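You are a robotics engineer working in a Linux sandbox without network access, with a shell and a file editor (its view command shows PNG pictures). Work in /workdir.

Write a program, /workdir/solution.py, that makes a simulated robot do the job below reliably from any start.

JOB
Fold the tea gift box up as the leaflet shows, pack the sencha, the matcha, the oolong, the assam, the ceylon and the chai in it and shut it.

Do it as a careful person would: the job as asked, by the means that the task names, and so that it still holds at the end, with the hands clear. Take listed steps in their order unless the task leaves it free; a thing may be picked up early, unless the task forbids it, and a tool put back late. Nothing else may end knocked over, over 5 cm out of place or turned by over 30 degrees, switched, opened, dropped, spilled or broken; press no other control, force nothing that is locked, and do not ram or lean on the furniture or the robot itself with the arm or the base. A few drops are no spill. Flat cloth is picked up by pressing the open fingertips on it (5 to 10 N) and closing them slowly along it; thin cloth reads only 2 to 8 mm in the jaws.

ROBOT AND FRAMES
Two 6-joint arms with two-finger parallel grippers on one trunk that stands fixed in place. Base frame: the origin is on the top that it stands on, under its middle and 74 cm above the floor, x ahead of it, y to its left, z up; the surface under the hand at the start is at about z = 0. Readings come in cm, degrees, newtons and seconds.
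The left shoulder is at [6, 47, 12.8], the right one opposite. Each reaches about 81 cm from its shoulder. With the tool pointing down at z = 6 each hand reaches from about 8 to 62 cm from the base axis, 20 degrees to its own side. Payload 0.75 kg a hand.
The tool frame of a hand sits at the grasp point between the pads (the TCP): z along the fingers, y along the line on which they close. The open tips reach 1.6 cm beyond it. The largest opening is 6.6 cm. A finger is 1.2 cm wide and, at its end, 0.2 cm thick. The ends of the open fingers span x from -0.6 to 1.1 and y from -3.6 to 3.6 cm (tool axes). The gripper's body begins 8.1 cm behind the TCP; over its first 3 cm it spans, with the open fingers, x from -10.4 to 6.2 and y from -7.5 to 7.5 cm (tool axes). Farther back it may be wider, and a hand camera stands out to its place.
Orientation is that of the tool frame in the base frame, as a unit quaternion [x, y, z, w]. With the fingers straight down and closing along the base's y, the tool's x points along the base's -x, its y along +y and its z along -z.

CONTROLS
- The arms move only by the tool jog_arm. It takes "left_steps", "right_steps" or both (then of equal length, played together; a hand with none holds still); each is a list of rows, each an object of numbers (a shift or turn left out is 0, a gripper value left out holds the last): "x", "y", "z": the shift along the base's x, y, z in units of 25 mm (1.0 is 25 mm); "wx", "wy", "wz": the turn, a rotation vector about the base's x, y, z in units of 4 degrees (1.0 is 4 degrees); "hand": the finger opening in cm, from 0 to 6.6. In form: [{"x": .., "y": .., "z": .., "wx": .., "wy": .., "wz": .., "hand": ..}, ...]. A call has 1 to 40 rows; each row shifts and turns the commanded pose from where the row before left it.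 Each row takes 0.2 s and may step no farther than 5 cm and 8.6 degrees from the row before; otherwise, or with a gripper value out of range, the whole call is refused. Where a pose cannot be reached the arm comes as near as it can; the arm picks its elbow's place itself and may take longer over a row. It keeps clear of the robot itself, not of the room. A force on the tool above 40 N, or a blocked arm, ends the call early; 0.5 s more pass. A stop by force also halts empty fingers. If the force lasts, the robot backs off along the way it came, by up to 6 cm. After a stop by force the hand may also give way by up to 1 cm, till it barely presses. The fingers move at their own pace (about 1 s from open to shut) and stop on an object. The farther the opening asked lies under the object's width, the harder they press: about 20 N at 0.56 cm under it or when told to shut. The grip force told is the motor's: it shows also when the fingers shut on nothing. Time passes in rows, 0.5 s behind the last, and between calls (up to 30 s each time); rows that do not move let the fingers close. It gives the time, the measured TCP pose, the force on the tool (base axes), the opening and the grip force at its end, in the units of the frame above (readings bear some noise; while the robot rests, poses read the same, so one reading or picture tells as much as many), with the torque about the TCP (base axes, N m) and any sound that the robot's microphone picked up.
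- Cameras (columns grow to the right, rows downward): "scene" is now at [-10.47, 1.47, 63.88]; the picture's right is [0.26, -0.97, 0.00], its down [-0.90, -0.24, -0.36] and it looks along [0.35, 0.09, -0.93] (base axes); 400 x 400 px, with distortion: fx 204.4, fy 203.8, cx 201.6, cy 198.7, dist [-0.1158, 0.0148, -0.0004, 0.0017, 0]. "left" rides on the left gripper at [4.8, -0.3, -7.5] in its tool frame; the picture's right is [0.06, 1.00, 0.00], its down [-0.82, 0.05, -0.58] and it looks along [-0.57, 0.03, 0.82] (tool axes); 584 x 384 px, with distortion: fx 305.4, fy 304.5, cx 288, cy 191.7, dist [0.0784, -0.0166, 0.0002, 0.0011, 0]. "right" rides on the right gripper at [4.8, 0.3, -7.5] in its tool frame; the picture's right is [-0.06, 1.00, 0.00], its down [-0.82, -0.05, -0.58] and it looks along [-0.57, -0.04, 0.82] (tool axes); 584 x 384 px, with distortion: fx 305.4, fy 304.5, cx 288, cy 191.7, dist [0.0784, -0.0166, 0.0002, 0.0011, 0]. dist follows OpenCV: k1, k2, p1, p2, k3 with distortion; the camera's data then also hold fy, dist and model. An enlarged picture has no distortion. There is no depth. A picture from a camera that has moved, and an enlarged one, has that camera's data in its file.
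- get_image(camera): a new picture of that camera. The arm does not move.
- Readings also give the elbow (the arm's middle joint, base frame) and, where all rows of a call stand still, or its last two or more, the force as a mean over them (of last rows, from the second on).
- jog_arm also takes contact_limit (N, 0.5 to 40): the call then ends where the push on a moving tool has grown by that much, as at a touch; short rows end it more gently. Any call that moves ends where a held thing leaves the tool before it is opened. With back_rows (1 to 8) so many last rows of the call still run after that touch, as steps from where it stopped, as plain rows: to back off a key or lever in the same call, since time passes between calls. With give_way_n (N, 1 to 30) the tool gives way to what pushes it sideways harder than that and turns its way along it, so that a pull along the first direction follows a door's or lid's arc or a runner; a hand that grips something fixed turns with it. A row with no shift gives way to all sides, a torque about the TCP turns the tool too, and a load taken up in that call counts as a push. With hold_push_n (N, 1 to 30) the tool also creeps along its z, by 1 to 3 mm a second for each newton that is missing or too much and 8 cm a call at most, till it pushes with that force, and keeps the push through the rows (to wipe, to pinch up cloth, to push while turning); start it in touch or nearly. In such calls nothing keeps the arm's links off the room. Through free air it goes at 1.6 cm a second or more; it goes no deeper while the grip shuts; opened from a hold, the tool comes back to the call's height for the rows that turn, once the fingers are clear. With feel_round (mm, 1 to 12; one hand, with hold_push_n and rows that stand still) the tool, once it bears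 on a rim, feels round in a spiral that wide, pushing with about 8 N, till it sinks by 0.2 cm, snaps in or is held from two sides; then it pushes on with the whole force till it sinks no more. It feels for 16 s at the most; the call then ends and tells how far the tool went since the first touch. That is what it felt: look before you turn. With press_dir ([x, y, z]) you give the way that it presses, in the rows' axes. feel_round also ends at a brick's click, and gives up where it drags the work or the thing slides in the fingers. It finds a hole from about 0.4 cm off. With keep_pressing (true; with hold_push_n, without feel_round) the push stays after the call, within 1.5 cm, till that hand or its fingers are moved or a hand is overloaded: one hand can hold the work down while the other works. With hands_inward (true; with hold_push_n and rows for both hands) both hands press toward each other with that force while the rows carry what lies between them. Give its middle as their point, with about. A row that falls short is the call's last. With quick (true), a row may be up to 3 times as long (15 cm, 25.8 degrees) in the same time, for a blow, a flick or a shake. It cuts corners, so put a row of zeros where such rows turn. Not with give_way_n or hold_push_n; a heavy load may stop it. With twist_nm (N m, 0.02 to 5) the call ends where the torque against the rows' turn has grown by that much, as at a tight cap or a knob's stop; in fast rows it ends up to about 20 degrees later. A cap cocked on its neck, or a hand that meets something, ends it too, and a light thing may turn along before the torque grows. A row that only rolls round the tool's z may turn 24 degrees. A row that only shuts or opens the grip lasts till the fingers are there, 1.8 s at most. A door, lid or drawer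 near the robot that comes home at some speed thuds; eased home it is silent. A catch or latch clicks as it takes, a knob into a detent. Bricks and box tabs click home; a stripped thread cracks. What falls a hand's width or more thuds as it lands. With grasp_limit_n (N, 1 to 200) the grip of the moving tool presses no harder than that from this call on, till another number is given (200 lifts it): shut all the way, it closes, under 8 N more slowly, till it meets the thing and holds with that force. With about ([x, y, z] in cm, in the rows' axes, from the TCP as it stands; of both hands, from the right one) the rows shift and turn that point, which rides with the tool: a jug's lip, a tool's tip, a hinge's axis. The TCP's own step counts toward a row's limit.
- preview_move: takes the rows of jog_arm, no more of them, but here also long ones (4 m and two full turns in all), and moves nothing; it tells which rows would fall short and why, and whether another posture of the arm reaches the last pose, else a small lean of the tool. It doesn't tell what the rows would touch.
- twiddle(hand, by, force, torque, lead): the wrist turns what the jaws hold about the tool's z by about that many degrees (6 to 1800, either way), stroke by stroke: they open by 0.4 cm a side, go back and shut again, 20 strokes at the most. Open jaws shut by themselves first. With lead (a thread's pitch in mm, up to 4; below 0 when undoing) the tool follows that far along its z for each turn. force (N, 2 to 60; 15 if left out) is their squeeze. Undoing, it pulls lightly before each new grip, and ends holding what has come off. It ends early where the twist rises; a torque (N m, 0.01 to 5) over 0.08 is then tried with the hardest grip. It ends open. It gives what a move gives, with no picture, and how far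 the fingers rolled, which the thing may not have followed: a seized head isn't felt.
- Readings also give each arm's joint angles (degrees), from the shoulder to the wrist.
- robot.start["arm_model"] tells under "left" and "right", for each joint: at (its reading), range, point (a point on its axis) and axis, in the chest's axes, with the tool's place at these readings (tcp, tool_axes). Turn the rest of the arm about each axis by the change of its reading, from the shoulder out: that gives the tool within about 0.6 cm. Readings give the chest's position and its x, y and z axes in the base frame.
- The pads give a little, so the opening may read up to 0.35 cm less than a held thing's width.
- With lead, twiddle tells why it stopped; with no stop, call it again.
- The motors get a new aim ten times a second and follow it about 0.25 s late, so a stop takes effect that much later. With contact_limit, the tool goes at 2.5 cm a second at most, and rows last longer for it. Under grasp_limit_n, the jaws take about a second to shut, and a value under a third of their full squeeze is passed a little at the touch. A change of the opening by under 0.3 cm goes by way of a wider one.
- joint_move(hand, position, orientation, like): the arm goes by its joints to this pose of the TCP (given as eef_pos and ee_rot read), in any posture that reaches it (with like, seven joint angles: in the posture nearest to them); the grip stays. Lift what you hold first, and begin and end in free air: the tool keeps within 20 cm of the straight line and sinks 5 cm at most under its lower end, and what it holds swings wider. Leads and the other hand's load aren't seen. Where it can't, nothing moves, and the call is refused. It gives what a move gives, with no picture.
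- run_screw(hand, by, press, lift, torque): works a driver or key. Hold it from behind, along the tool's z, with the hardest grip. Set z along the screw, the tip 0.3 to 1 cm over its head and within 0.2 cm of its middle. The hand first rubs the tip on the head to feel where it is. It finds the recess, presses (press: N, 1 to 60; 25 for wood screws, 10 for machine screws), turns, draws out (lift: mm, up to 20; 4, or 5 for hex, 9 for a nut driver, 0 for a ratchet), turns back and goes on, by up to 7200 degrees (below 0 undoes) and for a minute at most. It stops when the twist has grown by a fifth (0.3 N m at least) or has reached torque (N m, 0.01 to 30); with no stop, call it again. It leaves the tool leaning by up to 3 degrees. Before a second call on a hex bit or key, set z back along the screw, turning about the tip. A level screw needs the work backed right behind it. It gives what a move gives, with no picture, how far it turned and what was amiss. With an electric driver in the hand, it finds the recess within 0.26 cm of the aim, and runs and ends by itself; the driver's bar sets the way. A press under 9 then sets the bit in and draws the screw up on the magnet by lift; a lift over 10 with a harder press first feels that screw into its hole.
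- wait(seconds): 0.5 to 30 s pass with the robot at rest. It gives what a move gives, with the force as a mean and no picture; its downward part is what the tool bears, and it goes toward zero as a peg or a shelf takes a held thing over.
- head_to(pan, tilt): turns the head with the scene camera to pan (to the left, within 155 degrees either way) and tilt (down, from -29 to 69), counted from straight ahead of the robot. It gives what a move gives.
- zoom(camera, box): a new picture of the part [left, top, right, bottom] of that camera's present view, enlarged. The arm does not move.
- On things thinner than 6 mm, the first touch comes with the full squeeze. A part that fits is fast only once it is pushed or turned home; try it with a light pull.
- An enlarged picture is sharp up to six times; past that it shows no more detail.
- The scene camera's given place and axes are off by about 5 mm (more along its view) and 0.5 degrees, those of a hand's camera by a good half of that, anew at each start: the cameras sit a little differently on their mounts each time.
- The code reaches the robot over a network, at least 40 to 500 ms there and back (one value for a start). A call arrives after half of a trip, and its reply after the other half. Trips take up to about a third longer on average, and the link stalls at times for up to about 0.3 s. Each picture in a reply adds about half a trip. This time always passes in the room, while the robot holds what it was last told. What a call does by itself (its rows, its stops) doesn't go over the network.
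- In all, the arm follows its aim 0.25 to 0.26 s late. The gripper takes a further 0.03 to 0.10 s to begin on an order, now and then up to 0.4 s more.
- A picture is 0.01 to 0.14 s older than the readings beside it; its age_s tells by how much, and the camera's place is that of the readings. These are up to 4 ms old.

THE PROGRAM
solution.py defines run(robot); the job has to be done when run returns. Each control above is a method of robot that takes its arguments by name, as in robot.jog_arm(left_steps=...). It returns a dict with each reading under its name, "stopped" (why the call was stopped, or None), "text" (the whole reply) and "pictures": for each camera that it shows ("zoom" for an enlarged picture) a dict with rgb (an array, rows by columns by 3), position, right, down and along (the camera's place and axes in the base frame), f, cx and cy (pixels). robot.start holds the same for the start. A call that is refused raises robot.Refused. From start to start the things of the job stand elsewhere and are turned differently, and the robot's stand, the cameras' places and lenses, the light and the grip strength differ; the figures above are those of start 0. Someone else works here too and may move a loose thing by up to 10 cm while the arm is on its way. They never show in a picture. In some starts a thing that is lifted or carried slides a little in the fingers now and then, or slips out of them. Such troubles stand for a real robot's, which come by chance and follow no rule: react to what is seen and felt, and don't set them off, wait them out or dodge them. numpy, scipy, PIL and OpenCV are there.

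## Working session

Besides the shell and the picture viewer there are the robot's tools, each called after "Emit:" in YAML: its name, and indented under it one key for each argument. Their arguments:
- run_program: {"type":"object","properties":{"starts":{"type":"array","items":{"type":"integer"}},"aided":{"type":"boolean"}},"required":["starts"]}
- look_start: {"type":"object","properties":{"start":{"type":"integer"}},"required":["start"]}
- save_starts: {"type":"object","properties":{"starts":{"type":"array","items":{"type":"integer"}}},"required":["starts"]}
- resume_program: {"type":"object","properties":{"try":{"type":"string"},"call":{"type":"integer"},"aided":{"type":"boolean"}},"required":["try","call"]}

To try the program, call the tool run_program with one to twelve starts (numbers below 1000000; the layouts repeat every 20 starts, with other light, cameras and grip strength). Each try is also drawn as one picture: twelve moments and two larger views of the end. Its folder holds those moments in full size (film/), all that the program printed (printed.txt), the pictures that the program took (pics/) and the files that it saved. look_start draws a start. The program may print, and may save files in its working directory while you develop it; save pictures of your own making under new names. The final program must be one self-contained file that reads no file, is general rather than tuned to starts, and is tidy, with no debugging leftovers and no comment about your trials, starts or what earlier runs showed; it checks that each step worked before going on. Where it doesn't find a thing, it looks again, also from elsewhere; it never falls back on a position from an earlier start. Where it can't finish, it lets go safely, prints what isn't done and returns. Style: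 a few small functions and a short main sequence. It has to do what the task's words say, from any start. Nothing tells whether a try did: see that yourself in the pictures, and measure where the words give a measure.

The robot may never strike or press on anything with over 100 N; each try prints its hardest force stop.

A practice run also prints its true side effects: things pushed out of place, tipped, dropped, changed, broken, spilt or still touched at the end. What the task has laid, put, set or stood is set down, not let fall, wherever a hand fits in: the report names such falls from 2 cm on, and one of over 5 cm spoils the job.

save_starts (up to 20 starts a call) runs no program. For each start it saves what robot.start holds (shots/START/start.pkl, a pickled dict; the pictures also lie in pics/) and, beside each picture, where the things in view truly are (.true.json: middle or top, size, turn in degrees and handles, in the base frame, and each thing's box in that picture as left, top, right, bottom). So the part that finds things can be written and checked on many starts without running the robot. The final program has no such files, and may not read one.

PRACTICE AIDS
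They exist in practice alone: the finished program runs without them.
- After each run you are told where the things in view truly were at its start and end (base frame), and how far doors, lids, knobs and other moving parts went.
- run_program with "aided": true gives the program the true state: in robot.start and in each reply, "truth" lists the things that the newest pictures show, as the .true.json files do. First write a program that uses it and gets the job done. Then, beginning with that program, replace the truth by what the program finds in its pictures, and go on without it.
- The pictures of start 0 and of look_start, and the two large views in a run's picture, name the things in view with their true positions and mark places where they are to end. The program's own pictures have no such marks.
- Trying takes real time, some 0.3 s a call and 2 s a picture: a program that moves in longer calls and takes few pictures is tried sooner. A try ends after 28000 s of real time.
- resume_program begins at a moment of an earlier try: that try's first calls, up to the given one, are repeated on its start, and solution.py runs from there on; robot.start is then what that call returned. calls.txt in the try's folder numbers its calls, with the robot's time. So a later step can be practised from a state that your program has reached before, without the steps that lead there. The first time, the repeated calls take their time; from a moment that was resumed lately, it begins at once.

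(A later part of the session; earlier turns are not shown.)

```bash
cd /workdir; cat job.py
```

```text
# ---------------------------------------------------------------- handling the card

OTHER = {"left": "right", "right": "left"}
FORK = 3.2  # the jaws' opening when one finger goes under the card
ANY = (-90, 180)


def arc(start, end, gap=10):
    return np.linspace(start, end, int(np.ceil(abs(end - start) / gap)) + 1)


def aside(st, hand):
    """The way of a hand to its waiting place, where it hides nothing."""
    return st.over(hand, st.finger(hand, np.array([24, 5 + 29 * SIDE[hand], 12]), 15, 30))


def park(st):
    st.move({hand: aside(st, hand) for hand in SIDE})


def let_go(st, hand, at=None, back=4.5):
    at = st.arms[hand].goal if at is None else at
    return [Leg(at, width=2.6)] * 3 + [Leg(pose(-back * at[:3, 2]) @ at, step=2)]


def back_off(st):
    """Takes both hands off the card, wherever they are."""
    st.move({hand: let_go(st, hand) for hand in SIDE})
    park(st)


def repeat(st, step, hand, wanted):
    """Does a step till a look finds these panels within their wanted angles."""
    for _ in range(3):
        try:
            step(st, hand)
        except Failure:
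            back_off(st)
        st.look(wanted, moved=0.7)
        if all(low <= st.box[panel] <= high for panel, (low, high) in wanted.items()):
            return
    raise Failure(f"the {next(iter(wanted))} panel won't fold")


def hold_down(st, hand, x, y, ways=None, force=20, tilt=25):
    """Pins the card to the table with the shut fingers, while the other hand goes its way."""
    arm = st.arms[hand]
    down = st.finger(hand, st.spot(hand, x, y, CARD), tilt, 35, -12)
    if arm.push.any() and np.linalg.norm(between(arm.goal, down)[:3]) < 1.5:
        return st.move(ways or {})
    way = st.over(hand, pose(1.2 * UP) @ down, width=0) + [Leg(down, step=0.6), Leg(down, -0.55 * force * UP)]
    st.move({hand: way, **(ways or {})})
    missing = force - arm.force[2]
    if missing > 4:
        st.move({hand: [Leg(down, arm.push - 0.6 * missing * UP)]})


def fork(st, hand, point, tilt=45, swing=32):
    """The pose of a leaning hand with its lower fingertip at the point."""
    return st.finger(hand, point, tilt, swing, offset=np.copysign(FORK / 2, tilt))


def behind(at, frame, depth):
    """Sets the shut fingers against the back of a panel whose edge they pass by that depth."""
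    hull = [(x + slope * d, y * (0.2 + 0.42 * d), TIP[2] - d)
            for x, slope in ((-0.1, -0.32), (0.88, 0.17)) for y in (1, -1) for d in (0, depth)]
    return pose(-carry(np.linalg.inv(frame) @ at, hull)[:, 2].max() * frame[:3, 2]) @ at


def grip_pose(st, hand, panel, spot, inward, twist=45, **angles):
    """The pose of a hand whose fingers point `inward` over a panel's edge and end at the spot (both in the flat blank).

    Of its two ways round, it is the one nearer to that twist."""
    frame = st.frame(panel, **angles)
    jaws = turn(UP, st.box["yaw"] - SIDE[hand] * twist)[:, 1]
    return hand_pose(carry(frame, (*spot, CARD / 2)), frame[:3, :3] @ (*inward, 0), frame[:3, 2] * np.sign(frame[:3, 2] @ jaws))


def pinch(st, hand, grip, ways=None, opening=3.6):
    way = st.over(hand, pose(-4 * grip[:3, 2]) @ grip, width=opening) + [Leg(grip, step=1.2)]
    st.move({hand: way, **(ways or {})}, free=True)
    st.move({hand: [Leg(grip, width=0)] * 3})


def pinch_side(st, hand, x=0):
    """Takes hold of a standing side from above, while the other hand goes aside."""
    grip = grip_pose(st, hand, f"{hand} side", (x, SIDE[hand] * 10.5), (-0.1 * x, -SIDE[hand]))
    pinch(st, hand, grip, {OTHER[hand]: aside(st, OTHER[hand])})


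def bending(st, hand, panel, stages):
    """The way of a hand that holds a panel and takes it through these stages, each a set of creases' angles."""
    held = np.linalg.inv(st.frame(panel)) @ st.arms[hand].goal
    return [Leg(st.frame(panel, **angles) @ held, step=1) for angles in stages]


def swung(st, hand, point, axis, angle):
    """The way of a hand that swings what it holds about a line, given in the box's axes."""
    line = carry(st.frame(), point), st.frame()[:3, :3] @ axis
    return [Leg(turn_about(*line, a) @ st.arms[hand].goal, step=1.5) for a in arc(0, angle, 6)]


def slip_under(st, hand, under, lift, width=FORK):
    """The other hand lifts the card along the way `lift`, and lowers it again once this finger is under it."""
    other = OTHER[hand]
    before = pose(-4 * under[:3, 2] * (1, 1, 0.4)) @ under
    st.move({other: lift, hand: st.over(hand, before, 7, width)})
    st.settle(hand, 0.25)
    st.move({hand: [Leg(under, step=0.8)]})
    st.move({other: lift[::-1]})


def fold_over(st, hand, panel, spot, most, swing=32, tilts=(45, 25, 20), first=None):
    """The finger at this spot under a panel presses it over that far; it springs back by a good third.

    With `first` (an x and a swing) the finger starts elsewhere, and slides to the spot once the panel is up."""
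    way = []
    for angle in arc(max(12, st.box[panel] - 5), most):
        x, swing_now = (np.interp(angle, (50, 85), ends) for ends in zip(first or (spot[0], swing), (spot[0], swing)))
        point = carry(st.frame(panel, **{panel: angle}), (x, SIDE[hand] * spot[1], -0.25))
        way.append(Leg(fork(st, hand, point, np.interp(angle, (45, 100, 160), tilts), swing_now), step=0.7, width=FORK))
    end = way[-1].pose
    st.move({hand: way + way[-1:] * 8 + [Leg(pose(-end[:3, 2] * (7, 7, 4.8)) @ end, step=1.2)]})


# ---------------------------------------------------------------- the sides and their ears


def get_ready(st):
    """Finds the blank, and learns from it how the cameras and the arms truly stand."""
    st.box.update(find_blank(st.overview))
    st.move({hand: [Leg(st.finger(hand, st.spot(hand, -3, 18, 14), 10, 15))] for hand in SIDE}, free=True)
    loose, spread = {"x": 0.7, "y": 0.7, "yaw": 2.0}, np.diag([0.01, 0.01, 0.8, 0.01, 0.01, 0.01]) ** 2
    st.box, st.scene_shift, _, _ = fit_box(st.box_view(), st.box, loose, spread)
    st.flat = st.frame()
    for x, y, z, tilt, swing, twist in ((-6, 11, 10, 10, 15, 15), (-4, 11, 6, 15, 40, 75), (-3, 11, 5, 35, 30, 20)):
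        st.move({hand: [Leg(st.finger(hand, st.spot(hand, x, y, z), tilt, swing, twist))] for hand in SIDE}, free=True)
        for hand in SIDE:
            st.calibrate(hand)


def pin_floor(st, hand, ways=None):
    hold_down(st, hand, 3.5, 2.6, ways, 27)


def beside_ear(st, hand):
    return fork(st, hand, st.spot(hand, 11.8, 13.8, 1.5), swing=45)


def lift_ear(st, hand):
    """Bends a back ear off the table by the friction of a fingertip that pushes on its edge."""
    s, side, ear = SIDE[hand], f"{hand} side", f"{hand} back ear"
    edge, out = np.array([10.5, s * 11.86, 0]), unit([1, s * 1.85, 0])

    def at(point):
        return st.finger(hand, point, 20, 28.4, offset=OPEN / 2)

    floor = st.frame()
    pin_floor(st, OTHER[hand], {hand: st.over(hand, at(carry(floor, edge + 0.5 * out + UP)), width=OPEN)})
    st.calibrate(hand)
    st.move({hand: [Leg(at(carry(floor, edge + 0.45 * out + 0.05 * UP)), step=0.3),
                    Leg(at(carry(floor, edge - 0.1 * out)), -floor[:3, :3] @ out * 8, 0.3)]})
    touch = carry(np.linalg.inv(floor), st.arms[hand].tip(s * OPEN / 2))
    frames = [st.frame(ear, **{side: a, ear: b}) for a, b in ((0, 0), (6, 16), (7, 30), (7, 42))]
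    st.move({hand: [Leg(at(carry(f, touch + 0.2 * UP) - 0.2 * UP), -23 * f[:3, :3] @ out, 0.25) for f in frames]})
    st.move({hand: [Leg(pose(floor[:3, :3] @ out * 1.5) @ st.arms[hand].goal, step=0.5),
                    Leg(beside_ear(st, hand), width=FORK)]}, free=True)
    st.box[ear] = 15


def wedge_side(st, hand):
    """Slides a fingertip under a raised ear to the side's corner, and bends the side up from there."""
    if st.box[f"{hand} back ear"] < 8:
        repeat(st, lift_ear, hand, {f"{hand} back ear": (8, 60)})
    pin_floor(st, OTHER[hand], {hand: st.over(hand, beside_ear(st, hand), width=FORK)})
    st.calibrate(hand)
    path = ((10.9, 12.9, 0.1), (9.4, 11.6, 0.05), (5.8, 11.5, 0.1))
    st.move({hand: [Leg(fork(st, hand, st.spot(hand, *point), swing=45), step=0.5) for point in path]})
    fold_over(st, hand, f"{hand} side", (1.5, 11.45), 95, first=(5.3, 45))
    st.box[f"{hand} side"] = 45


def straighten_ear(st, hand):
    ear, side = f"{hand} back ear", f"{hand} side"
    pin_floor(st, OTHER[hand])
    pinch(st, hand, grip_pose(st, hand, ear, (9.2, SIDE[hand] * 10.7), (0, -SIDE[hand]), 0))
    way = bending(st, hand, ear, [{side: a, ear: b} for a, b in ((70, 5), (86, 0), *[(86, -22)] * 4, (70, 0))])
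    st.move({hand: way + let_go(st, hand, way[-1].pose)})
    st.box[ear] = 0


def fold_side(st, hand):
    """Gets a finger under a side that is off the table, and presses it over on the floor."""
    side = f"{hand} side"
    pin_floor(st, OTHER[hand])
    st.look([side])
    _, y, z = carry(np.linalg.inv(st.frame()) @ st.frame(side), (0, SIDE[hand] * 12.5, 0))
    y, z = abs(y), max(z - 1.1, 0.55)
    outside = fork(st, hand, st.spot(hand, 1, y + 1.8, z))
    st.move({hand: st.over(hand, pose(2 * UP) @ outside, 5, FORK) + [Leg(outside, step=1.5)]}, free=True)
    st.settle(hand, 0.2)
    st.move({hand: [Leg(fork(st, hand, st.spot(hand, 1, y - 0.4, z)), step=0.7)]})
    fold_over(st, hand, side, (1, 11.55), 162)
    st.move({hand: aside(st, hand)})
    st.box.update({side: 82, f"{hand} front ear": -25, f"{hand} back ear": -25})


def shift_box(st, hand, back):
    """Slides the box, by the side that the hand holds, clear of the trunk and that far back from the leaflet."""
    def drawn_back(frame):
        flap = carry(np.linalg.inv(st.flat) @ frame, [(27, 6, 0), (27, -6, 0)])[:, 0].max()
        return pose((27 - back - flap, 0, 0)) @ frame

    y, yaw = 15.5, -15
    held = np.linalg.inv(st.frame()) @ st.arms[hand].goal
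    frames = [drawn_back(st.frame(y=st.box["y"] + t * (y - st.box["y"]), yaw=st.box["yaw"] + t * (yaw - st.box["yaw"])))
              for t in (0, 0.5, 1)]
    st.move({hand: [Leg(frame @ held, step=1.2) for frame in frames]})
    st.box.update(x=frames[-1][0, 3], y=y, yaw=yaw)


def seesaw(st, hand):
    """Pins a flat side to the table while the other hand swings the floor up, so that it stands up a little after."""
    other = OTHER[hand]
    pinch_side(st, other)
    shift_box(st, other, 1.7)
    st.look(moved=0.7)
    hold_down(st, hand, 0, 9.8, tilt=37)
    way = swung(st, other, (0, SIDE[hand] * 8.15, CARD / 2), (SIDE[other], 0, 0), 46)
    st.move({other: way + way[-1:] * 6})
    st.move({hand: [Leg(pose(UP * 1.2) @ st.arms[hand].goal), Leg(fork(st, hand, st.spot(hand, 4.5, 15, 3.5)), width=FORK)]})
    st.move({other: way[::-1]})
    st.box[f"{hand} side"] = 19
    st.look([f"{hand} side"], moved=0.7)
    shift_box(st, other, 1.4)
    st.move({other: let_go(st, other)})


def fold_front_ear(st, hand):
    """Pinches a front ear from above and twists it in, well past the square."""
    ear, side = f"{hand} front ear", f"{hand} side"
    hold_down(st, OTHER[hand], 14, 4)
    st.look([side, ear])
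    st.move({hand: st.over(hand, st.finger(hand, st.spot(hand, -8, 8.3, 7.5), 10, 90, 179))}, free=True)
    st.box[side] = min(st.box[side] + 8, 88)
    pinch(st, hand, grip_pose(st, hand, ear, (-9.2, SIDE[hand] * 10.7), (-0.17, -SIDE[hand]), 180 - st.box[ear]))
    way = bending(st, hand, ear, [{side: 88, ear: a} for a in (*arc(st.box[ear], 150, 14), *[150] * 8, *arc(150, 92, 14))])
    st.move({hand: way + let_go(st, hand, way[-1].pose)})
    st.move({hand: aside(st, hand)})
    st.box.update({side: 80, ear: 83})


def sweep_back_ear(st, hand):
    """Pushes a back ear round till it lies against its side; it springs back to the square."""
    ear = f"{hand} back ear"
    frames = [st.frame(ear, **{ear: angle}) for angle in arc(-50, 176, 12)]
    way = [Leg(behind(st.finger(hand, carry(f, (9.4, SIDE[hand] * 10.6, 0)), 12, 30), f, 1.8), step=0.9) for f in frames]
    hold_down(st, OTHER[hand], 0, 3, {hand: st.over(hand, pose(3 * UP) @ way[0].pose, width=0)})
    st.settle(hand, 0.2)
    st.move({hand: way + way[-1:] * 8 + way[:-5:-1] + [Leg(pose(4.5 * UP) @ way[-4].pose, step=1.5)]})
    park(st)
    st.box[ear] = 94


# ---------------------------------------------------------------- the front wall


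def raise_front(st, hand):
    """Raises the front wall, and creases the rim above it by a twist of the pinched inner wall."""
    other = OTHER[hand]
    pinch_side(st, other)
    lift = [Leg(pose(st.frame()[:3, :3] @ (0, SIDE[hand] * z ** 2 / 30, z)) @ st.arms[other].goal, step=1.2)
            for z in (0, 1.2, 2.4, 3.6)]
    slip_under(st, hand, fork(st, hand, st.spot(hand, -15.2, 2.5, 0.4), -45, 90), lift)
    st.move({other: let_go(st, other)})
    hold_down(st, other, 8.5, 4)
    way = []
    for angle in arc(10, 90):
        point = carry(st.frame("front", front=angle), (np.interp(angle, (60, 90), (-14.8, -13)), SIDE[hand] * 4.2, -0.1))
        way.append(Leg(fork(st, hand, point, np.interp(angle, (45, 90), (-45, -8)), 90), step=0.8))
    st.move({hand: way})
    grips = [grip_pose(st, hand, "rim", (-11.1, SIDE[hand] * 4.2), (1, 0), 90, front=a, rim=b)
             for a, b in ((88, 0), (75, 15), (60, 35), (45, 55), (30, 80), (45, 50))]
    st.move({hand: [Leg(pose(st.frame()[:3, 0] * 1.2) @ grips[0], step=0.8), Leg(grips[0], step=0.4, width=0)] + [Leg(grips[0])] * 3})
    way = [Leg(grip, step=0.6) for grip in grips]
    st.move({hand: way[:-1] + way[-2:-1] * 8 + way[-1:] + let_go(st, hand, grips[-1], 7.5)})
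    st.move({hand: aside(st, hand)})
    st.box.update(front=43, rim=37)


def astride(st, hand, front, roll, height=None):
    """The hand with one fingertip on the inner wall as it rolls over, the other at that height on the front wall."""
    frame = np.linalg.inv(st.frame()) @ st.frame("inner", front=front, rim=min(roll, 96), inner=max(roll - 96, 0))
    inner = carry(frame, (-15.35, 0, -0.1))
    outer = inner - (3.4, 0, 2.8) if height is None else np.array([-6.8, 0, height])
    (x, _, z), (dx, _, dz) = outer, inner - outer
    tip, width = st.spot(hand, x, 4.4, z), np.hypot(dx, dz)
    lean = turn_about(tip, st.frame()[:3, 0], SIDE[hand] * np.interp(roll, (80, 150), (0, -20)))
    at = lean @ st.finger(hand, tip, -np.degrees(np.arctan2(dz, dx)), 90, offset=-width / 2)
    return Leg(at, -UP * 4 * np.sin(np.radians(roll)), 0.5, width - 0.4 * roll / 180 * (height is not None))


def roll_front(st, hand):
    """One finger rolls the inner wall over the ears while the other backs the front wall; then the jaws close on both."""
    arm, other = st.arms[hand], OTHER[hand]
    st.clicks = 0
    pinch_side(st, other, 3.5)
    st.move({other: bending(st, other, f"{other} side", [{f"{other} side": 90}])})
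    st.box[f"{other} side"] = 90
    st.look(["front", "rim"])
    front, roll = st.box["front"], st.box["rim"] + st.box["inner"]
    start = astride(st, hand, front - 10, roll - 15)
    stages = [(front, roll), (65, 48), (85, 55)]
    stages += [(90, *stage) for stage in ((75, 4.0), (90, 3.7), (105, 3.3), (120, 2.7), (135, 2.1), (150, 1.5))]
    st.move({hand: st.over(hand, start.pose, 9, start.width) + [astride(st, hand, *stage) for stage in stages]})
    for _ in range(3):
        shut = astride(st, hand, 90, 180, 1.1).pose
        shut = pose(UP * (arm.tip()[2] + 0.15 - carry(shut, TIP)[2])) @ shut
        st.move({hand: [Leg(shut, step=0.3, width=0)] + [Leg(shut)] * 5})
        if arm.width < 1.15:
            st.move({other: let_go(st, other)})
            return lock_front(st, hand)
        st.move({hand: [astride(st, hand, 90, 140, 1.9)] * 3 + [astride(st, hand, 90, 150, 1.5)]})
    raise Failure("the inner wall doesn't come down")


def lock_front(st, hand):
    """The other hand presses on the rim while this one loosens and renews its grip, till the tabs click home."""
    shut, other = st.arms[hand].goal, OTHER[hand]
    for force in (16, 20, 24):
        if st.clicks < 2:
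            press = st.finger(other, st.spot(hand, -6.1, -4.5, 4.7), 35, 38)
            st.move({other: [Leg(pose(1.5 * UP) @ press, step=2, width=0)]}, free=True)
            st.settle(other)
            st.move({other: [Leg(press, -force * UP, 0.5)]})
            st.move({hand: [Leg(shut, width=1.3)] * 4 + [Leg(shut, width=0)] * 4})
            st.move({other: [Leg(pose(2 * UP) @ press)]})
    if not st.clicks:
        raise Failure("the tabs don't click home")
    st.move({hand: let_go(st, hand), other: aside(st, other)})
    st.move({hand: aside(st, hand)})
    st.box.update({name: 90 for name in NAMES if name in ("front", "rim", "inner") or name.endswith(("side", "front ear"))})


# ---------------------------------------------------------------- the back wall and the lid


def pushing_lid(st, hand, edge, stages):
    """The way of a hand that pushes the lid from behind near that edge; a stage gives its two creases' angles."""
    way = []
    for back, lid in stages:
        frame = st.frame("lid", back=back, lid=lid)
        at = st.finger(hand, carry(frame, (17.5, SIDE[hand] * (edge - 1.7), 0)), np.interp(back + lid, (70, 160), (50, 25)), 22)
        way.append(Leg(behind(at, frame, 2.4), frame[:3, 2] * np.interp(back, (20, 90), (0, 2)), 1.2))
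    return way


def raise_back(st, hand):
    """Tips the box to get under the lid, and raises the back wall by it; then slides the box to where both hands reach."""
    other = OTHER[hand]
    grip = grip_pose(st, other, f"{other} front ear", (-9.6, SIDE[other] * 10.8), (-0.36, -SIDE[other]), 90)
    pinch(st, other, grip, {hand: aside(st, hand)})
    way = pushing_lid(st, hand, 11.3, [(back, 0) for back in arc(18, 98)])
    slip_under(st, hand, way[0].pose, swung(st, other, (-6.8, 0, 0), (0, -1, 0), 15), 0)
    st.move({hand: way + way[-1:] * 8 + way[:0:-1] + [Leg(pose(st.frame()[:3, 1] * 5 * SIDE[hand]) @ way[1].pose)]})
    place = {"x": 13.4, "y": 10, "yaw": -5}
    way = bending(st, other, "floor", [place])
    st.move({other: way + let_go(st, other, way[-1].pose)})
    park(st)
    st.box.update(place, back=37)


def fold_flap(st, hand):
    """Twists the flap up while laying the lid down, and presses it over on the lid."""
    hold_down(st, OTHER[hand], 1, 2.6)
    pinch(st, hand, grip_pose(st, hand, "flap", (25.3, SIDE[hand] * 4), (-1, -SIDE[hand] * 0.4), 90))
    stages = [{"back": t * st.box["back"], "lid": 0, "flap": 100 * (1 - t)} for t in np.linspace(1, 0, 8)]
    st.move({hand: bending(st, hand, "flap", stages)})
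    st.box.update(stages[-1])
    hold_down(st, OTHER[hand], 12.6, 6.2, tilt=35)
    fold_over(st, hand, "flap", (26, 4), 175, 90, (5, 5, 20))
    park(st)
    st.box.update(back=14, flap=84)


def fold_wing(st, hand):
    """A finger goes under the wing; the other hand pins the lid, and the wing is pressed over on it."""
    wing = f"{hand} wing"
    outside, under = (fork(st, hand, st.spot(hand, 16.8, y, 0.5)) for y in (12.8, 10.4))
    st.move({hand: st.over(hand, outside, width=FORK)}, free=True)
    st.settle(hand, 0.2)
    st.move({hand: [Leg(under, step=0.8)]})
    hold_down(st, OTHER[hand], 15, 3)
    st.box["back"] = 0
    fold_over(st, hand, wing, (16.8, 10.35), 175)
    park(st)
    st.box.update({"back": 14, wing: 89})


def shut_lid(st, hand):
    """The hand pushes the lid over. The other pins the front wall at first, then tucks the flap in."""
    other = OTHER[hand]

    def on_lid(lids):
        return pushing_lid(st, hand, 7.7, [(90, lid) for lid in lids])

    def on_flap(lid, flap, depth):
        frame = st.frame("flap", back=90, lid=lid, flap=flap)
        at = st.finger(other, carry(frame, (23.4 + depth, SIDE[other] * 2, 0)), 48, -80, 10)
        return Leg(behind(at, frame, 0), step=0.6)

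    lid = np.clip(st.box["lid"] - 8, 0, 45)
    way = pushing_lid(st, hand, 7.7, [(back, lid) for back in arc(max(st.box["back"] - 5, 16), 90)]) + on_lid(arc(lid, 52))
    pin = st.finger(other, st.spot(other, -6.0, 3.5, 5.13), 42, -80, 10)
    beside = pose(4 * SIDE[hand] * st.frame()[:3, 1] + 0.5 * UP) @ way[0].pose
    st.move({other: st.over(other, pose(1.2 * UP) @ pin, width=0), hand: st.over(hand, beside, width=0)}, free=True)
    st.settle(other)
    st.move({other: [Leg(pin, step=0.6), Leg(pin, -9 * UP)]})
    st.move({hand: way})
    st.move({other: [Leg(pose(-4 * pin[:3, 2]) @ pin, step=1.5), on_flap(62, 50, 2.4)]}, free=True)
    st.move({hand: on_lid([60])})
    st.move({other: [on_flap(60, flap, 2.3) for flap in arc(60, 128)]})
    lids = arc(63, 78, 3)
    st.move({other: [on_flap(lid, 132, np.interp(lid, (63, 78), (2.3, 1.7))) for lid in lids], hand: on_lid(lids)})
    st.move({hand: on_lid([82])})
    st.move({other: [Leg(pose(-4 * pin[:3, 2]) @ st.arms[other].goal, step=1)]})
    home = on_lid([90])[0]
    st.move({hand: [home._replace(step=0.3)] + [home._replace(push=-8 * UP)] * 10})
    st.move({hand: [Leg(pose(4 * UP) @ home.pose, step=0.5)]})
    park(st)
    st.box.update(back=90, lid=90, flap=90)


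# ---------------------------------------------------------------- packing

PLACES = [(x, y) for y in (4.5, 0, -4.5) for x in (-2.15, 2.45)]
WALLS = [(x, y, 0) for x in np.linspace(-6, 6.3, 13) for y in (8.15, -8.15)] + [
    (x, y, 0) for x in (-6, 6.3) for y in np.linspace(-8, 8, 17)]


def survey(st):
    """Looks where the box and the tins are."""
    park(st)
    st.look(["back"])
    middle, reach = np.array([15, 8, 0]), 32
    view = st.scene_view(middle + reach * np.array([[-0.6, -1, 0], [-0.6, 1, 0], [0.6, -1, 0], [0.6, 1, 0]]))
    return name_tins(find_discs(view, middle, reach)[:14])


def is_packed(st, foot):
    return np.linalg.norm(carry(np.linalg.inv(st.frame()), foot)[:2] - PLACES, axis=1).min() < 1.1


def room(st, points, others):
    """How far each point is from the nearest of the other tins."""
    return np.min([np.full(len(points), 9.0)] + [np.linalg.norm(points[:, :2] - foot[:2], axis=1) - TIN_WIDTH / 2 for foot in others], 0)


def free_place(st, hand, others):
    """Where the next tin is to stand: the free place nearest to the hand's side, a little off it if neighbours crowd it."""
    places = carry(st.frame(), [(x, SIDE[hand] * y, CARD) for x, y in PLACES])
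    place = places[np.argmax(np.minimum(room(st, places, others), 1))]
    shifts = np.array([(x, y, 0) for x in np.linspace(-0.6, 0.6, 7) for y in np.linspace(-0.6, 0.6, 7)])
    merit = np.minimum(room(st, place + shifts, others), 2.6) - 0.3 * np.linalg.norm(shifts, axis=1)
    return place + shifts[merit.argmax()]


def over_tin(st, hand, foot, twist=45):
    """The pose of the upright hand at a tin that stands on that point."""
    return st.finger(hand, foot + 0.65 * UP, 0, 0, twist)


def roomy_grip(st, hand, foot, others):
    """The twist and the opening that keep the fingers best clear of the tin's neighbours and of the walls."""
    def merit(choice):
        twist, opening = choice
        fingers = carry(over_tin(st, hand, foot, twist), [(x, s * (opening / 2 + 0.6), 0) for x in (-0.5, 1.1) for s in (1, -1)])
        to_walls = np.linalg.norm(fingers[:, None, :2] - carry(st.frame(), WALLS)[:, :2], axis=2).min() - 0.9
        return min(room(st, fingers, others).min(), to_walls, (opening - TIN_WIDTH) / 2) - abs(twist - 45) / 1000

    return max(((twist, opening) for twist in range(-30, 121, 15) for opening in (4.6, 5.1, 5.6)), key=merit)


def pick_tin(st, hand, foot, others):
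    """Takes hold of the tin that the hand's camera finds near that point."""
    arm = st.arms[hand]
    twist, opening = roomy_grip(st, hand, foot, others)
    st.move({hand: st.over(hand, pose(3 * UP) @ over_tin(st, hand, foot, twist), 8, opening)}, free=True)
    near = [seen for roundness, seen, _ in find_discs(st.hand_view(hand), foot, 5, foot[2] + TIN_HEIGHT)
            if roundness > 0.35 and np.linalg.norm(seen - foot) < 1.8]
    if not near:
        raise Failure("the tin is gone")
    grip = over_tin(st, hand, near[0], twist)
    st.move({hand: [Leg(grip, step=1.2)]}, free=True)
    st.move({hand: [Leg(grip, width=0)] * 3})
    if not 3.2 < arm.width < 4.1:
        raise Failure("the tin isn't in the jaws")


def set_tin_down(st, hand, place):
    """Carries the tin over the wall and lowers it; where it meets a neighbour, it tries a little beside."""
    arm = st.arms[hand]
    st.move({hand: [Leg(pose(5.4 * UP) @ arm.goal, step=2)]}, free=True, laden=True)
    st.move({hand: st.over(hand, pose(5.2 * UP) @ over_tin(st, hand, place), 0)}, free=True, laden=True)
    for shift in ((0, 0, 0), (0, 0.5, 0), (0, -0.5, 0), (0.5, 0, 0), (-0.5, 0, 0)):
        down = over_tin(st, hand, place + shift)
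        st.move({hand: [Leg(pose(2.7 * UP) @ down, step=1.2)]}, free=True, laden=True)
        st.settle(hand, 0.2)
        st.move({hand: [Leg(pose(0.6 * UP) @ down, step=1), Leg(down, -3 * UP, 0.3)]}, laden=True)
        if arm.tool[2, 3] - down[2, 3] < 1.15:
            return
        st.move({hand: [Leg(pose(2.7 * UP) @ arm.goal, step=1.2)]}, laden=True)
    raise Failure("the tin finds no room")


def pack_tin(st, name, tins):
    """Packs a tin, and takes it up again till it is set down well. Gives where the tins are after that."""
    for _ in range(5):
        set_down = False
        if name in tins:
            hand = "left" if tins[name][1] > 3 else "right"
            arm, others = st.arms[hand], [foot for other, foot in tins.items() if other != name]
            try:
                pick_tin(st, hand, tins[name], others)
                set_tin_down(st, hand, free_place(st, hand, others))
                set_down = True
            except Failure:
                pass
            st.move({hand: [Leg(arm.goal, width=TIN_WIDTH + 0.6)] * 3 + [Leg(pose(6 * UP) @ arm.goal, step=1.5)]})
        tins = survey(st)
        if set_down and name in tins and is_packed(st, tins[name]):
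            return tins
    raise Failure(f"the {name} can't be packed")


# ---------------------------------------------------------------- the job


def fold_sides(st):
    ears = {hand: {f"{hand} front ear": ANY, f"{hand} back ear": ANY} for hand in SIDE}
    repeat(st, wedge_side, "left", {"left side": (20, 100), "left back ear": ANY})
    repeat(st, straighten_ear, "left", {"left back ear": (-25, 10), "left side": ANY})
    repeat(st, fold_side, "left", {"left side": (74, 110), **ears["left"]})
    repeat(st, seesaw, "right", {"right side": (12, 100)})
    repeat(st, fold_side, "right", {"right side": (74, 110), **ears["right"]})


def fold_front(st):
    for hand in ("right", "left"):
        repeat(st, fold_front_ear, hand, {f"{hand} front ear": (70, 110), f"{hand} side": ANY})
    repeat(st, raise_front, "left", {"front": (25, 95), "rim": ANY})
    repeat(st, roll_front, "left", {"front": (80, 100), "rim": ANY, "inner": ANY})


def fold_back(st):
    for hand in ("right", "left"):
        repeat(st, sweep_back_ear, hand, {f"{hand} back ear": (85, 115)})
    repeat(st, raise_back, "right", {"back": (18, 90), "lid": ANY})
    repeat(st, fold_flap, "left", {"flap": (70, 110), "back": ANY})
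    for hand in ("right", "left"):
        repeat(st, fold_wing, hand, {f"{hand} wing": (81, 110), "back": ANY})


def pack_tins(st):
    tins = survey(st)
    for name in LID_TINTS:
        tins = pack_tin(st, name, tins)


def shut_box(st):
    repeat(st, shut_lid, "right", {"lid": (85, 100), "back": (83, 100), "flap": ANY})
```

```bash
cd /workdir; cat dbg.py find.py tins.py; cat summ.py sec.py mont.py
```

```text
def draw(view,state,shift=np.eye(4),col=(255,0,0),im=None,k=1):
    if im is None: im=cv2.resize((255*(view.rgb/255.)**.7).astype(np.uint8),None,fx=k,fy=k,interpolation=cv2.INTER_CUBIC)
    place=shift@view.place
    at,n=edge_pixels(view,state,place,*visible_edges(state,place[:3,3]))
    for p in at: cv2.circle(im,tuple(np.rint((p+.5)*k-.5).astype(int)),1 if k>1 else 0,col,-1)
    return im
def true_state(truth,state=None):
    s=dict(state or {n:0. for n in NAMES[1:]})
    M={'front wall':'front','wall top':'rim','inner wall':'inner','back wall':'back','lid flap':'flap','left lid wing':'left wing','right lid wing':'right wing'}
    for t in truth or []:
        if t['name']=='tea gift box': s.update(x=t['centre'][0],y=t['centre'][1],yaw=t['yaw']+90)
        elif 'now' in t: n=t['name'][13:]; s[M.get(n,n)]=t['now']
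    return s
import pickle
np.set_printoptions(precision=2,suppress=True,linewidth=200)
def fm(v,n=2): return ','.join(f'{x:.{n}f}' for x in v)
def log(*a):
    with open('log.txt','a') as f: print(*a,file=f)
SHORT={'left side':'LS','right side':'RS','left front ear':'LFE','right front ear':'RFE','left back ear':'LBE','right back ear':'RBE','left wing':'LW','right wing':'RW'}
def brief(s,old=None): return ' '.join(f'{SHORT.get(k,k)}={v:.1f}' if k in('x','y') else f'{SHORT.get(k,k)}={v:.0f}' for k,v in s.items() if abs(v-(old or {}).get(k,0))>(.12 if k in('x','y') else 1.4 if k!='yaw' else .6))
class Spy:
    """wraps robot: counts calls, keeps truth"""
    def __init__(s,robot): s.robot=robot; s.start=robot.start; s.n=0; s.Refused=robot.Refused; s.true=true_state(robot.start.get('truth')); s.last=robot.start; s.seen={}; s.told={}; s.views=[]; s.things={}
    def __getattr__(s,name):
        def call(**kw):
            s.n+=1; r=getattr(s.robot,name)(**kw); s.last={**s.last,**r}
            s.true=true_state(r.get('truth'),s.true); s.seen={k:v for k,v in true_state(r.get('truth'),{'_':0}).items() if k!='_'}
            s.things.update({t['name']:t for t in r.get('truth') or []})
            extra=[l for l in r['text'].split('\n') if l and not l.startswith(('time_s','left','right','chest','head','stopped','stops so','taken')) and 'times; it has' not in l]
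            if 'short' in r['text'] or 'near' in r['text']: log('  TEXT',[l for l in r['text'].split('\n') if 'short' in l or 'near' in l])
            pass
            if r.get('stopped'): log('  STOP',r['stopped'][:150])
            if extra and name not in('zoom',): log('  ',str(extra)[:200])
            return r
        return call
    def news(s):
        t=brief(s.seen,s.told); 
        for k in s.seen:
            if brief({k:s.seen[k]},s.told): s.told[k]=s.seen[k]
        return t
def trace(st,label='',hands=('left','right')):
    F=np.linalg.inv(st.frame()) if 'x' in st.box else np.eye(4); out=[]
    for h in hands:
        a=st.arms[h]; out.append(f"{h[0]} {fm(carry(F,a.tip()),1)} e {fm(F[:3,:3]@(a.tip()-carry(a.goal,TIP)),1)} F {fm(F[:3,:3]@a.force,0)}"+(f" w{a.width:.1f}" if .05<a.width<6.5 else ''))
    log(f"#{st.robot.n} {st.robot.last.get('time_s',0):.0f}s {label}",' | '.join(out),'|',st.robot.news())
SNAPS={}
def snap(st):
    SNAPS[st.robot.n]=pickle.dumps(({k:v for k,v in st.__dict__.items() if k not in('robot','arms','overview') and not callable(v)},{h:a.__dict__ for h,a in st.arms.items()},st.robot.true,{k:v for k,v in st.overview.__dict__.items() if k in('place','lens','dist')}))
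TRUST=True
FINE=0
PEEK=None
def fine(n,p=None):
    global FINE,PEEK; FINE=n; PEEK=p
def peek(st,p):
    if isinstance(p,str): return st.hand_view(p)
    st.scene_view(carry(st.frame(),np.array(p[:3])+p[3]*np.array([[1,1,0],[-1,-1,0],[1,-1,0],[-1,1,0]])))
def begin(robot):
    robot=Spy(robot)
    if STATE is None or robot.start['time_s']<5:
        st=Station(robot)
    else:
        import base64
        d,arms,true,ov=pickle.loads(base64.b64decode(STATE[1])); robot.n=STATE[0]; robot.true=true
        st=Station.__new__(Station); st.clicks=0; st.__dict__.update(d); st.robot=robot; st.arms={}
        st.overview=View.__new__(View); st.overview.__dict__.update(ov,light=np.zeros((400,400)))
        for h,a in arms.items(): st.arms[h]=Arm.__new__(Arm); st.arms[h].__dict__.update(a)
    mv,cal,look,sv,hv=st.move,st.calibrate,st.look,st.scene_view,st.hand_view
    def move(ways,*a,**k):
        if FINE and len(ways)==1 and len(list(ways.values())[0])>1 and 'FAKE' not in globals():
            (h,way),=ways.items(); groups=[]
            for leg in way:
                if groups and leg is groups[-1][-1]: groups[-1].append(leg)
                else: groups.append([leg])
            groups=[sum(groups[i:i+FINE],[]) for i in range(0,len(groups),FINE)]
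            for g in groups:
                try: r=mv({h:g},*a,**(k if g is groups[-1] else {x:v for x,v in k.items() if x!='free'}))
                finally:
                    if PEEK: peek(st,PEEK)
                    trace(st,'.',[h]); snap(st)
                if r: break
            return r
        try: return mv(ways,*a,**k)
        finally: trace(st,'',list(ways)); snap(st)
    def calibrate(h):
        r=cal(h); log(f'#{robot.n} cal {h}',r[0],'shift',fm(r[1],1),'stray',fm(r[2],1)); snap(st); return r
    def truth():
        t=dict(robot.true)
        if hasattr(st,'offset'):
            for k,d in st.offset.items(): t[k]+=d
        return t
    def keep(v,kind):
        if robot.true.get('x') and not hasattr(st,'offset') and not np.allclose(st.scene_shift,np.eye(4)): st.offset={k:st.box[k]-robot.true[k] for k in('x','y','yaw')}
        robot.views.append(dict(n=robot.n,kind=kind,rgb=v.rgb,place=v.place,lens=v.lens,dist=v.dist,box=dict(st.box),true=truth(),seen=list(robot.seen),things=dict(robot.things),tools={h:(a.tool,a.width) for h,a in st.arms.items()})); return v
    def look2(*a,**k):
        before=dict(st.box); r=look(*a,**k); t=truth(); asked=list(a[0]) if a else []
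        if 'x' in t and 'FAKE' not in globals():
            robot.views[-1].update(asked=asked,moved=k.get('moved',.4),fit=dict(st.box))
            off={k:st.box[k]-t[k] for k in robot.seen}
            bad=max(abs(off.get('x',0)),abs(off.get('y',0)),abs(off.get('yaw',0))/5.5)>.45
            log(f'#{robot.n} look{" BAD" if bad else ""}',r,robot.news(),'| off',brief({k:v for k,v in off.items() if k in asked+['x','y','yaw']}),'| unseen',brief({k:st.box[k] for k in asked if k not in robot.seen}))
            if TRUST: st.box.update({k:t[k] for k in robot.seen if bad or k not in('x','y','yaw')})
        else: log(f'#{robot.n} look',r,brief(st.box))
        snap(st); return r
    st.move,st.calibrate,st.look=move,calibrate,look2
    st.scene_view=lambda p:keep(sv(p),'scene'); st.hand_view=lambda h:keep(hv(h),h)
    return st
def logged(f):
    def g(st,*a):
        tag=f.__name__+' '+' '.join(x for x in a if isinstance(x,str)); log(f'== {tag} #{st.robot.n}')
        try: return f(st,*a)
        except Failure as e: log(f'!! {tag}: {e}'); raise
    g.__name__=f.__name__; return g
for _n in 'lift_ear wedge_side straighten_ear fold_side seesaw fold_front_ear sweep_back_ear raise_front roll_front lock_front raise_back fold_flap fold_wing shut_lid pack_tin pick_tin set_tin_down back_off'.split(): globals()[_n]=logged(globals()[_n])
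_survey=survey
def survey(st):
    tins=_survey(st)
    if 'FAKE' in globals(): return fake.survey(st)
    T={k:np.array([*(np.array(st.robot.things[k]['centre'][:2])+[st.offset['x'],st.offset['y']]),0]) for k in LID_TINTS if k in st.robot.things} if hasattr(st,'offset') else {}
    bad=[k for k in T if k not in tins or np.linalg.norm(tins[k][:2]-T[k][:2])>1.2]
    log(f'#{st.robot.n} survey','BAD '+' '.join(bad) if bad else '',' '.join(f"{k[:2]}({fm(carry(np.linalg.inv(st.frame()),v)[:2],1)})" for k,v in (T or tins).items()))
    if TRUST: tins.update({k:T[k] for k in bad})
    return tins
def run(robot):
    st=begin(robot)
    try: main(st); log('DONE')
    except Failure as e: log('FAILURE',e)
    finally: pickle.dump(SNAPS,open('snaps.pkl','wb')); pickle.dump(st.robot.views,open('views.pkl','wb'))
STATE=None


def find_blank(view):
    """Roughly where the flat blank lies: its outline is slid and turned over a plan of the table."""
    cell, span = 0.5, 60
    grid = np.stack(np.meshgrid(np.arange(-30, 80, cell), np.arange(-60, 60, cell), [CARD], indexing="ij"), -1)[:, :, 0]
    plan = sample(np.clip(view.light, 0.4, 1.1), view.pixels(grid)).astype(np.float32)
    rises = np.gradient(cv2.GaussianBlur(plan, (0, 0), 1.2))
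    best = []
    for yaw in range(-45, 46, 3):
        axes = turn(UP, yaw)[:2, :2]
        rows, columns = (np.rint(EDGE_POINT @ axes.T / cell).astype(int) + span).T
        score = 0
        for rise, out in zip(rises, (EDGE_OUT @ axes.T).T):
            outline = np.zeros((2 * span + 1, 2 * span + 1), np.float32)
            np.add.at(outline, (rows, columns), -out)
            score = score + cv2.filter2D(np.clip(rise, -0.04, 0.04), -1, outline, borderType=cv2.BORDER_CONSTANT)
        best.append((score.max(), yaw, *grid[np.unravel_index(score.argmax(), score.shape)][:2]))
    _, yaw, x, y = max(best)
    return {"x": x, "y": y, "yaw": yaw}



# ---------------------------------------------------------------- seeing the tins

TIN_WIDTH, TIN_HEIGHT = 3.8, 1.9
LID_TINTS = {"sencha": (-0.6, -0.4), "matcha": (-0.06, 0.1), "oolong": (1.1, -0.25),
             "assam": (0.32, -0.3), "ceylon": (-0.45, 0.6), "chai": (0.4, 0.55)}  # log red/green and blue/green


def find_discs(view, middle, reach, height=TIN_HEIGHT):
    """Level discs of a tin's size at that height, the roundest first: roundness (to 1), foot, tint against the table."""
    cell = 0.12
    steps = np.arange(-reach, reach, cell)
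    grid = np.stack(np.meshgrid(middle[0] + steps, middle[1] + steps, [height], indexing="ij"), -1)[:, :, 0]
    plan = cv2.remap(view.rgb, view.pixels(grid).astype(np.float32), None, cv2.INTER_LINEAR, borderMode=cv2.BORDER_REPLICATE)
    plan = np.log(cv2.GaussianBlur(plan.astype(np.float32), (0, 0), 0.7) + 4)
    rises = np.gradient(plan, axis=0) + 1j * np.gradient(plan, axis=1)
    edges = (rises ** 2).sum(-1) / ((np.abs(rises) ** 2).sum(-1) + 0.006)  # doubled angles: either way round
    steps = np.arange(-20, 21) * cell
    around = steps[:, None] + 1j * steps
    arcs = []
    for angle in np.arange(8) * np.pi / 4:
        ring = np.exp(-0.5 * ((np.abs(around) - 1.8) / 0.13) ** 2) * (np.abs(np.angle(around / np.exp(1j * angle))) < np.pi / 8)
        ring = ring / ring.sum() * np.exp(2j * np.angle(around))
        arcs.append(sum(cv2.filter2D(part(edges), -1, part(ring), borderType=cv2.BORDER_CONSTANT) for part in (np.real, np.imag)))
    score = np.sort(arcs, 0)[1:6].mean(0)
    tints = plan[..., ::2] - plan[..., 1:2]
    table = np.median(tints[plan[..., 1] > np.median(plan[..., 1])], 0)
    lid = np.argwhere(np.abs(around) < 1.45) - 20
    discs = []
    for peak in np.argwhere((score == cv2.dilate(score, np.ones((25, 25)))) & (score > 0.2)):
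        cells = tuple(np.clip(peak + lid, 0, len(plan) - 1).T)
        unlettered = plan[cells].sum(1) <= np.median(plan[cells].sum(1))
        discs.append((score[tuple(peak)], grid[tuple(peak)] - TIN_HEIGHT * UP, tints[cells][unlettered].mean(0) - table))
    return sorted(discs, key=lambda disc: -disc[0])


def name_tins(discs):
    """The feet of those tins that are among the discs, by their names."""
    misfit = np.array([[0.5 * np.linalg.norm(tint - lid) - roundness for roundness, _, tint in discs] + [-0.3] * len(LID_TINTS)
                       for lid in LID_TINTS.values()])
    return {name: discs[k][1] for name, k in zip(LID_TINTS, linear_sum_assignment(misfit)[1]) if k < len(discs)}
"""summ.py RUN [from-step]: per start, the steps with the truth after them"""
import sys,glob,re
for d in sorted(glob.glob(f'/workdir/runs/{int(sys.argv[1]):03d}_*')):
    print('##',d.split('/')[-1]); out=[]; state={}
    AB={'lift_ear':'lift','wedge_side':'wedge','straighten_ear':'str','fold_side':'side','fold_front_ear':'fear','sweep_back_ear':'bear','raise_front':'raise','roll_front':'roll','lock_front':'lock','raise_back':'back','fold_flap':'flap','fold_wing':'wing','shut_lid':'shut','pack_tin':'tin'}
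    for l in open(d+'/log.txt'):
        l=l.rstrip()
        if l.startswith('=='):
            w=l.split()
            if w[1] in('pick_tin','set_tin_down'): continue
            out.append(' ['+AB.get(w[1],w[1])+(' '+w[2][:2] if w[1]=='pack_tin' else '')+w[-1]+']')
        elif l.startswith('!!'): out.append('!'+l.split(':')[1][:22])
        elif 'STOP' in l and 'left the tool' not in l: out.append('STOP')
        elif ' look BAD' in l or 'survey BAD' in l: out.append('BAD'+l.split()[0])
        elif l.startswith(('FAILURE','DONE')): out.append(l)
    print(' '.join(out))
"""sec.py RUN STARTS step [nth] : prints the log section(s) of a step"""
import sys,glob,re
run,starts,step=int(sys.argv[1]),sys.argv[2].split(','),sys.argv[3]; nth=sys.argv[4].split(',') if len(sys.argv)>4 else None
for s in starts:
  for d in sorted(glob.glob(f'/workdir/runs/{run:03d}_start{s}')):
    print('##',d.split('/')[-1]); on=False; k=0
    for l in open(d+'/log.txt'):
        if l.startswith('=='):
            on=bool(re.search(step,l)); k+=on; on=on and (nth is None or str(k) in nth)
        if on and ' cal ' not in l: print(re.sub(r'\s+\| off\s+\| unseen\s*$','',re.sub(r' \d+s ',' ',l.rstrip()).replace(' | unseen',' |u')).rstrip(' |u')[:190])
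import sys,cv2,glob,numpy as np
# usage: mont.py RUN cols height name... (numbers or globs)
run=sorted(glob.glob(f'/workdir/runs/{int(sys.argv[1]):03d}_*' if sys.argv[1].isdigit() else '/workdir/runs/'+sys.argv[1]+'*'))[0]
cols=int(sys.argv[2]); H=int(sys.argv[3]); fs=[]
for a in sys.argv[4:]:
    if a.isdigit(): fs+=sorted(glob.glob(f'{run}/pics/{int(a):03d}_*.png'))
    else: fs+=sorted(glob.glob(f'{run}/{a}'))
ims=[]
for f in fs:
    im=cv2.imread(f); im=cv2.resize(im,None,fx=H/im.shape[0],fy=H/im.shape[0],interpolation=cv2.INTER_CUBIC if H>im.shape[0] else cv2.INTER_AREA)
    im=(255*(im/255.)**0.7).astype(np.uint8)
    cv2.putText(im,f.split('/')[-1][:-4],(4,16),0,0.55,(0,255,255),1); ims.append(im)
rows=[np.hstack(ims[i:i+cols]) for i in range(0,len(ims),cols)]
W=max(r.shape[1] for r in rows)
cv2.imwrite('/tmp/m0.png',np.vstack([np.pad(r,((0,0),(0,W-r.shape[1]),(0,0))) for r in rows]))
print(len(ims),'pics')
```

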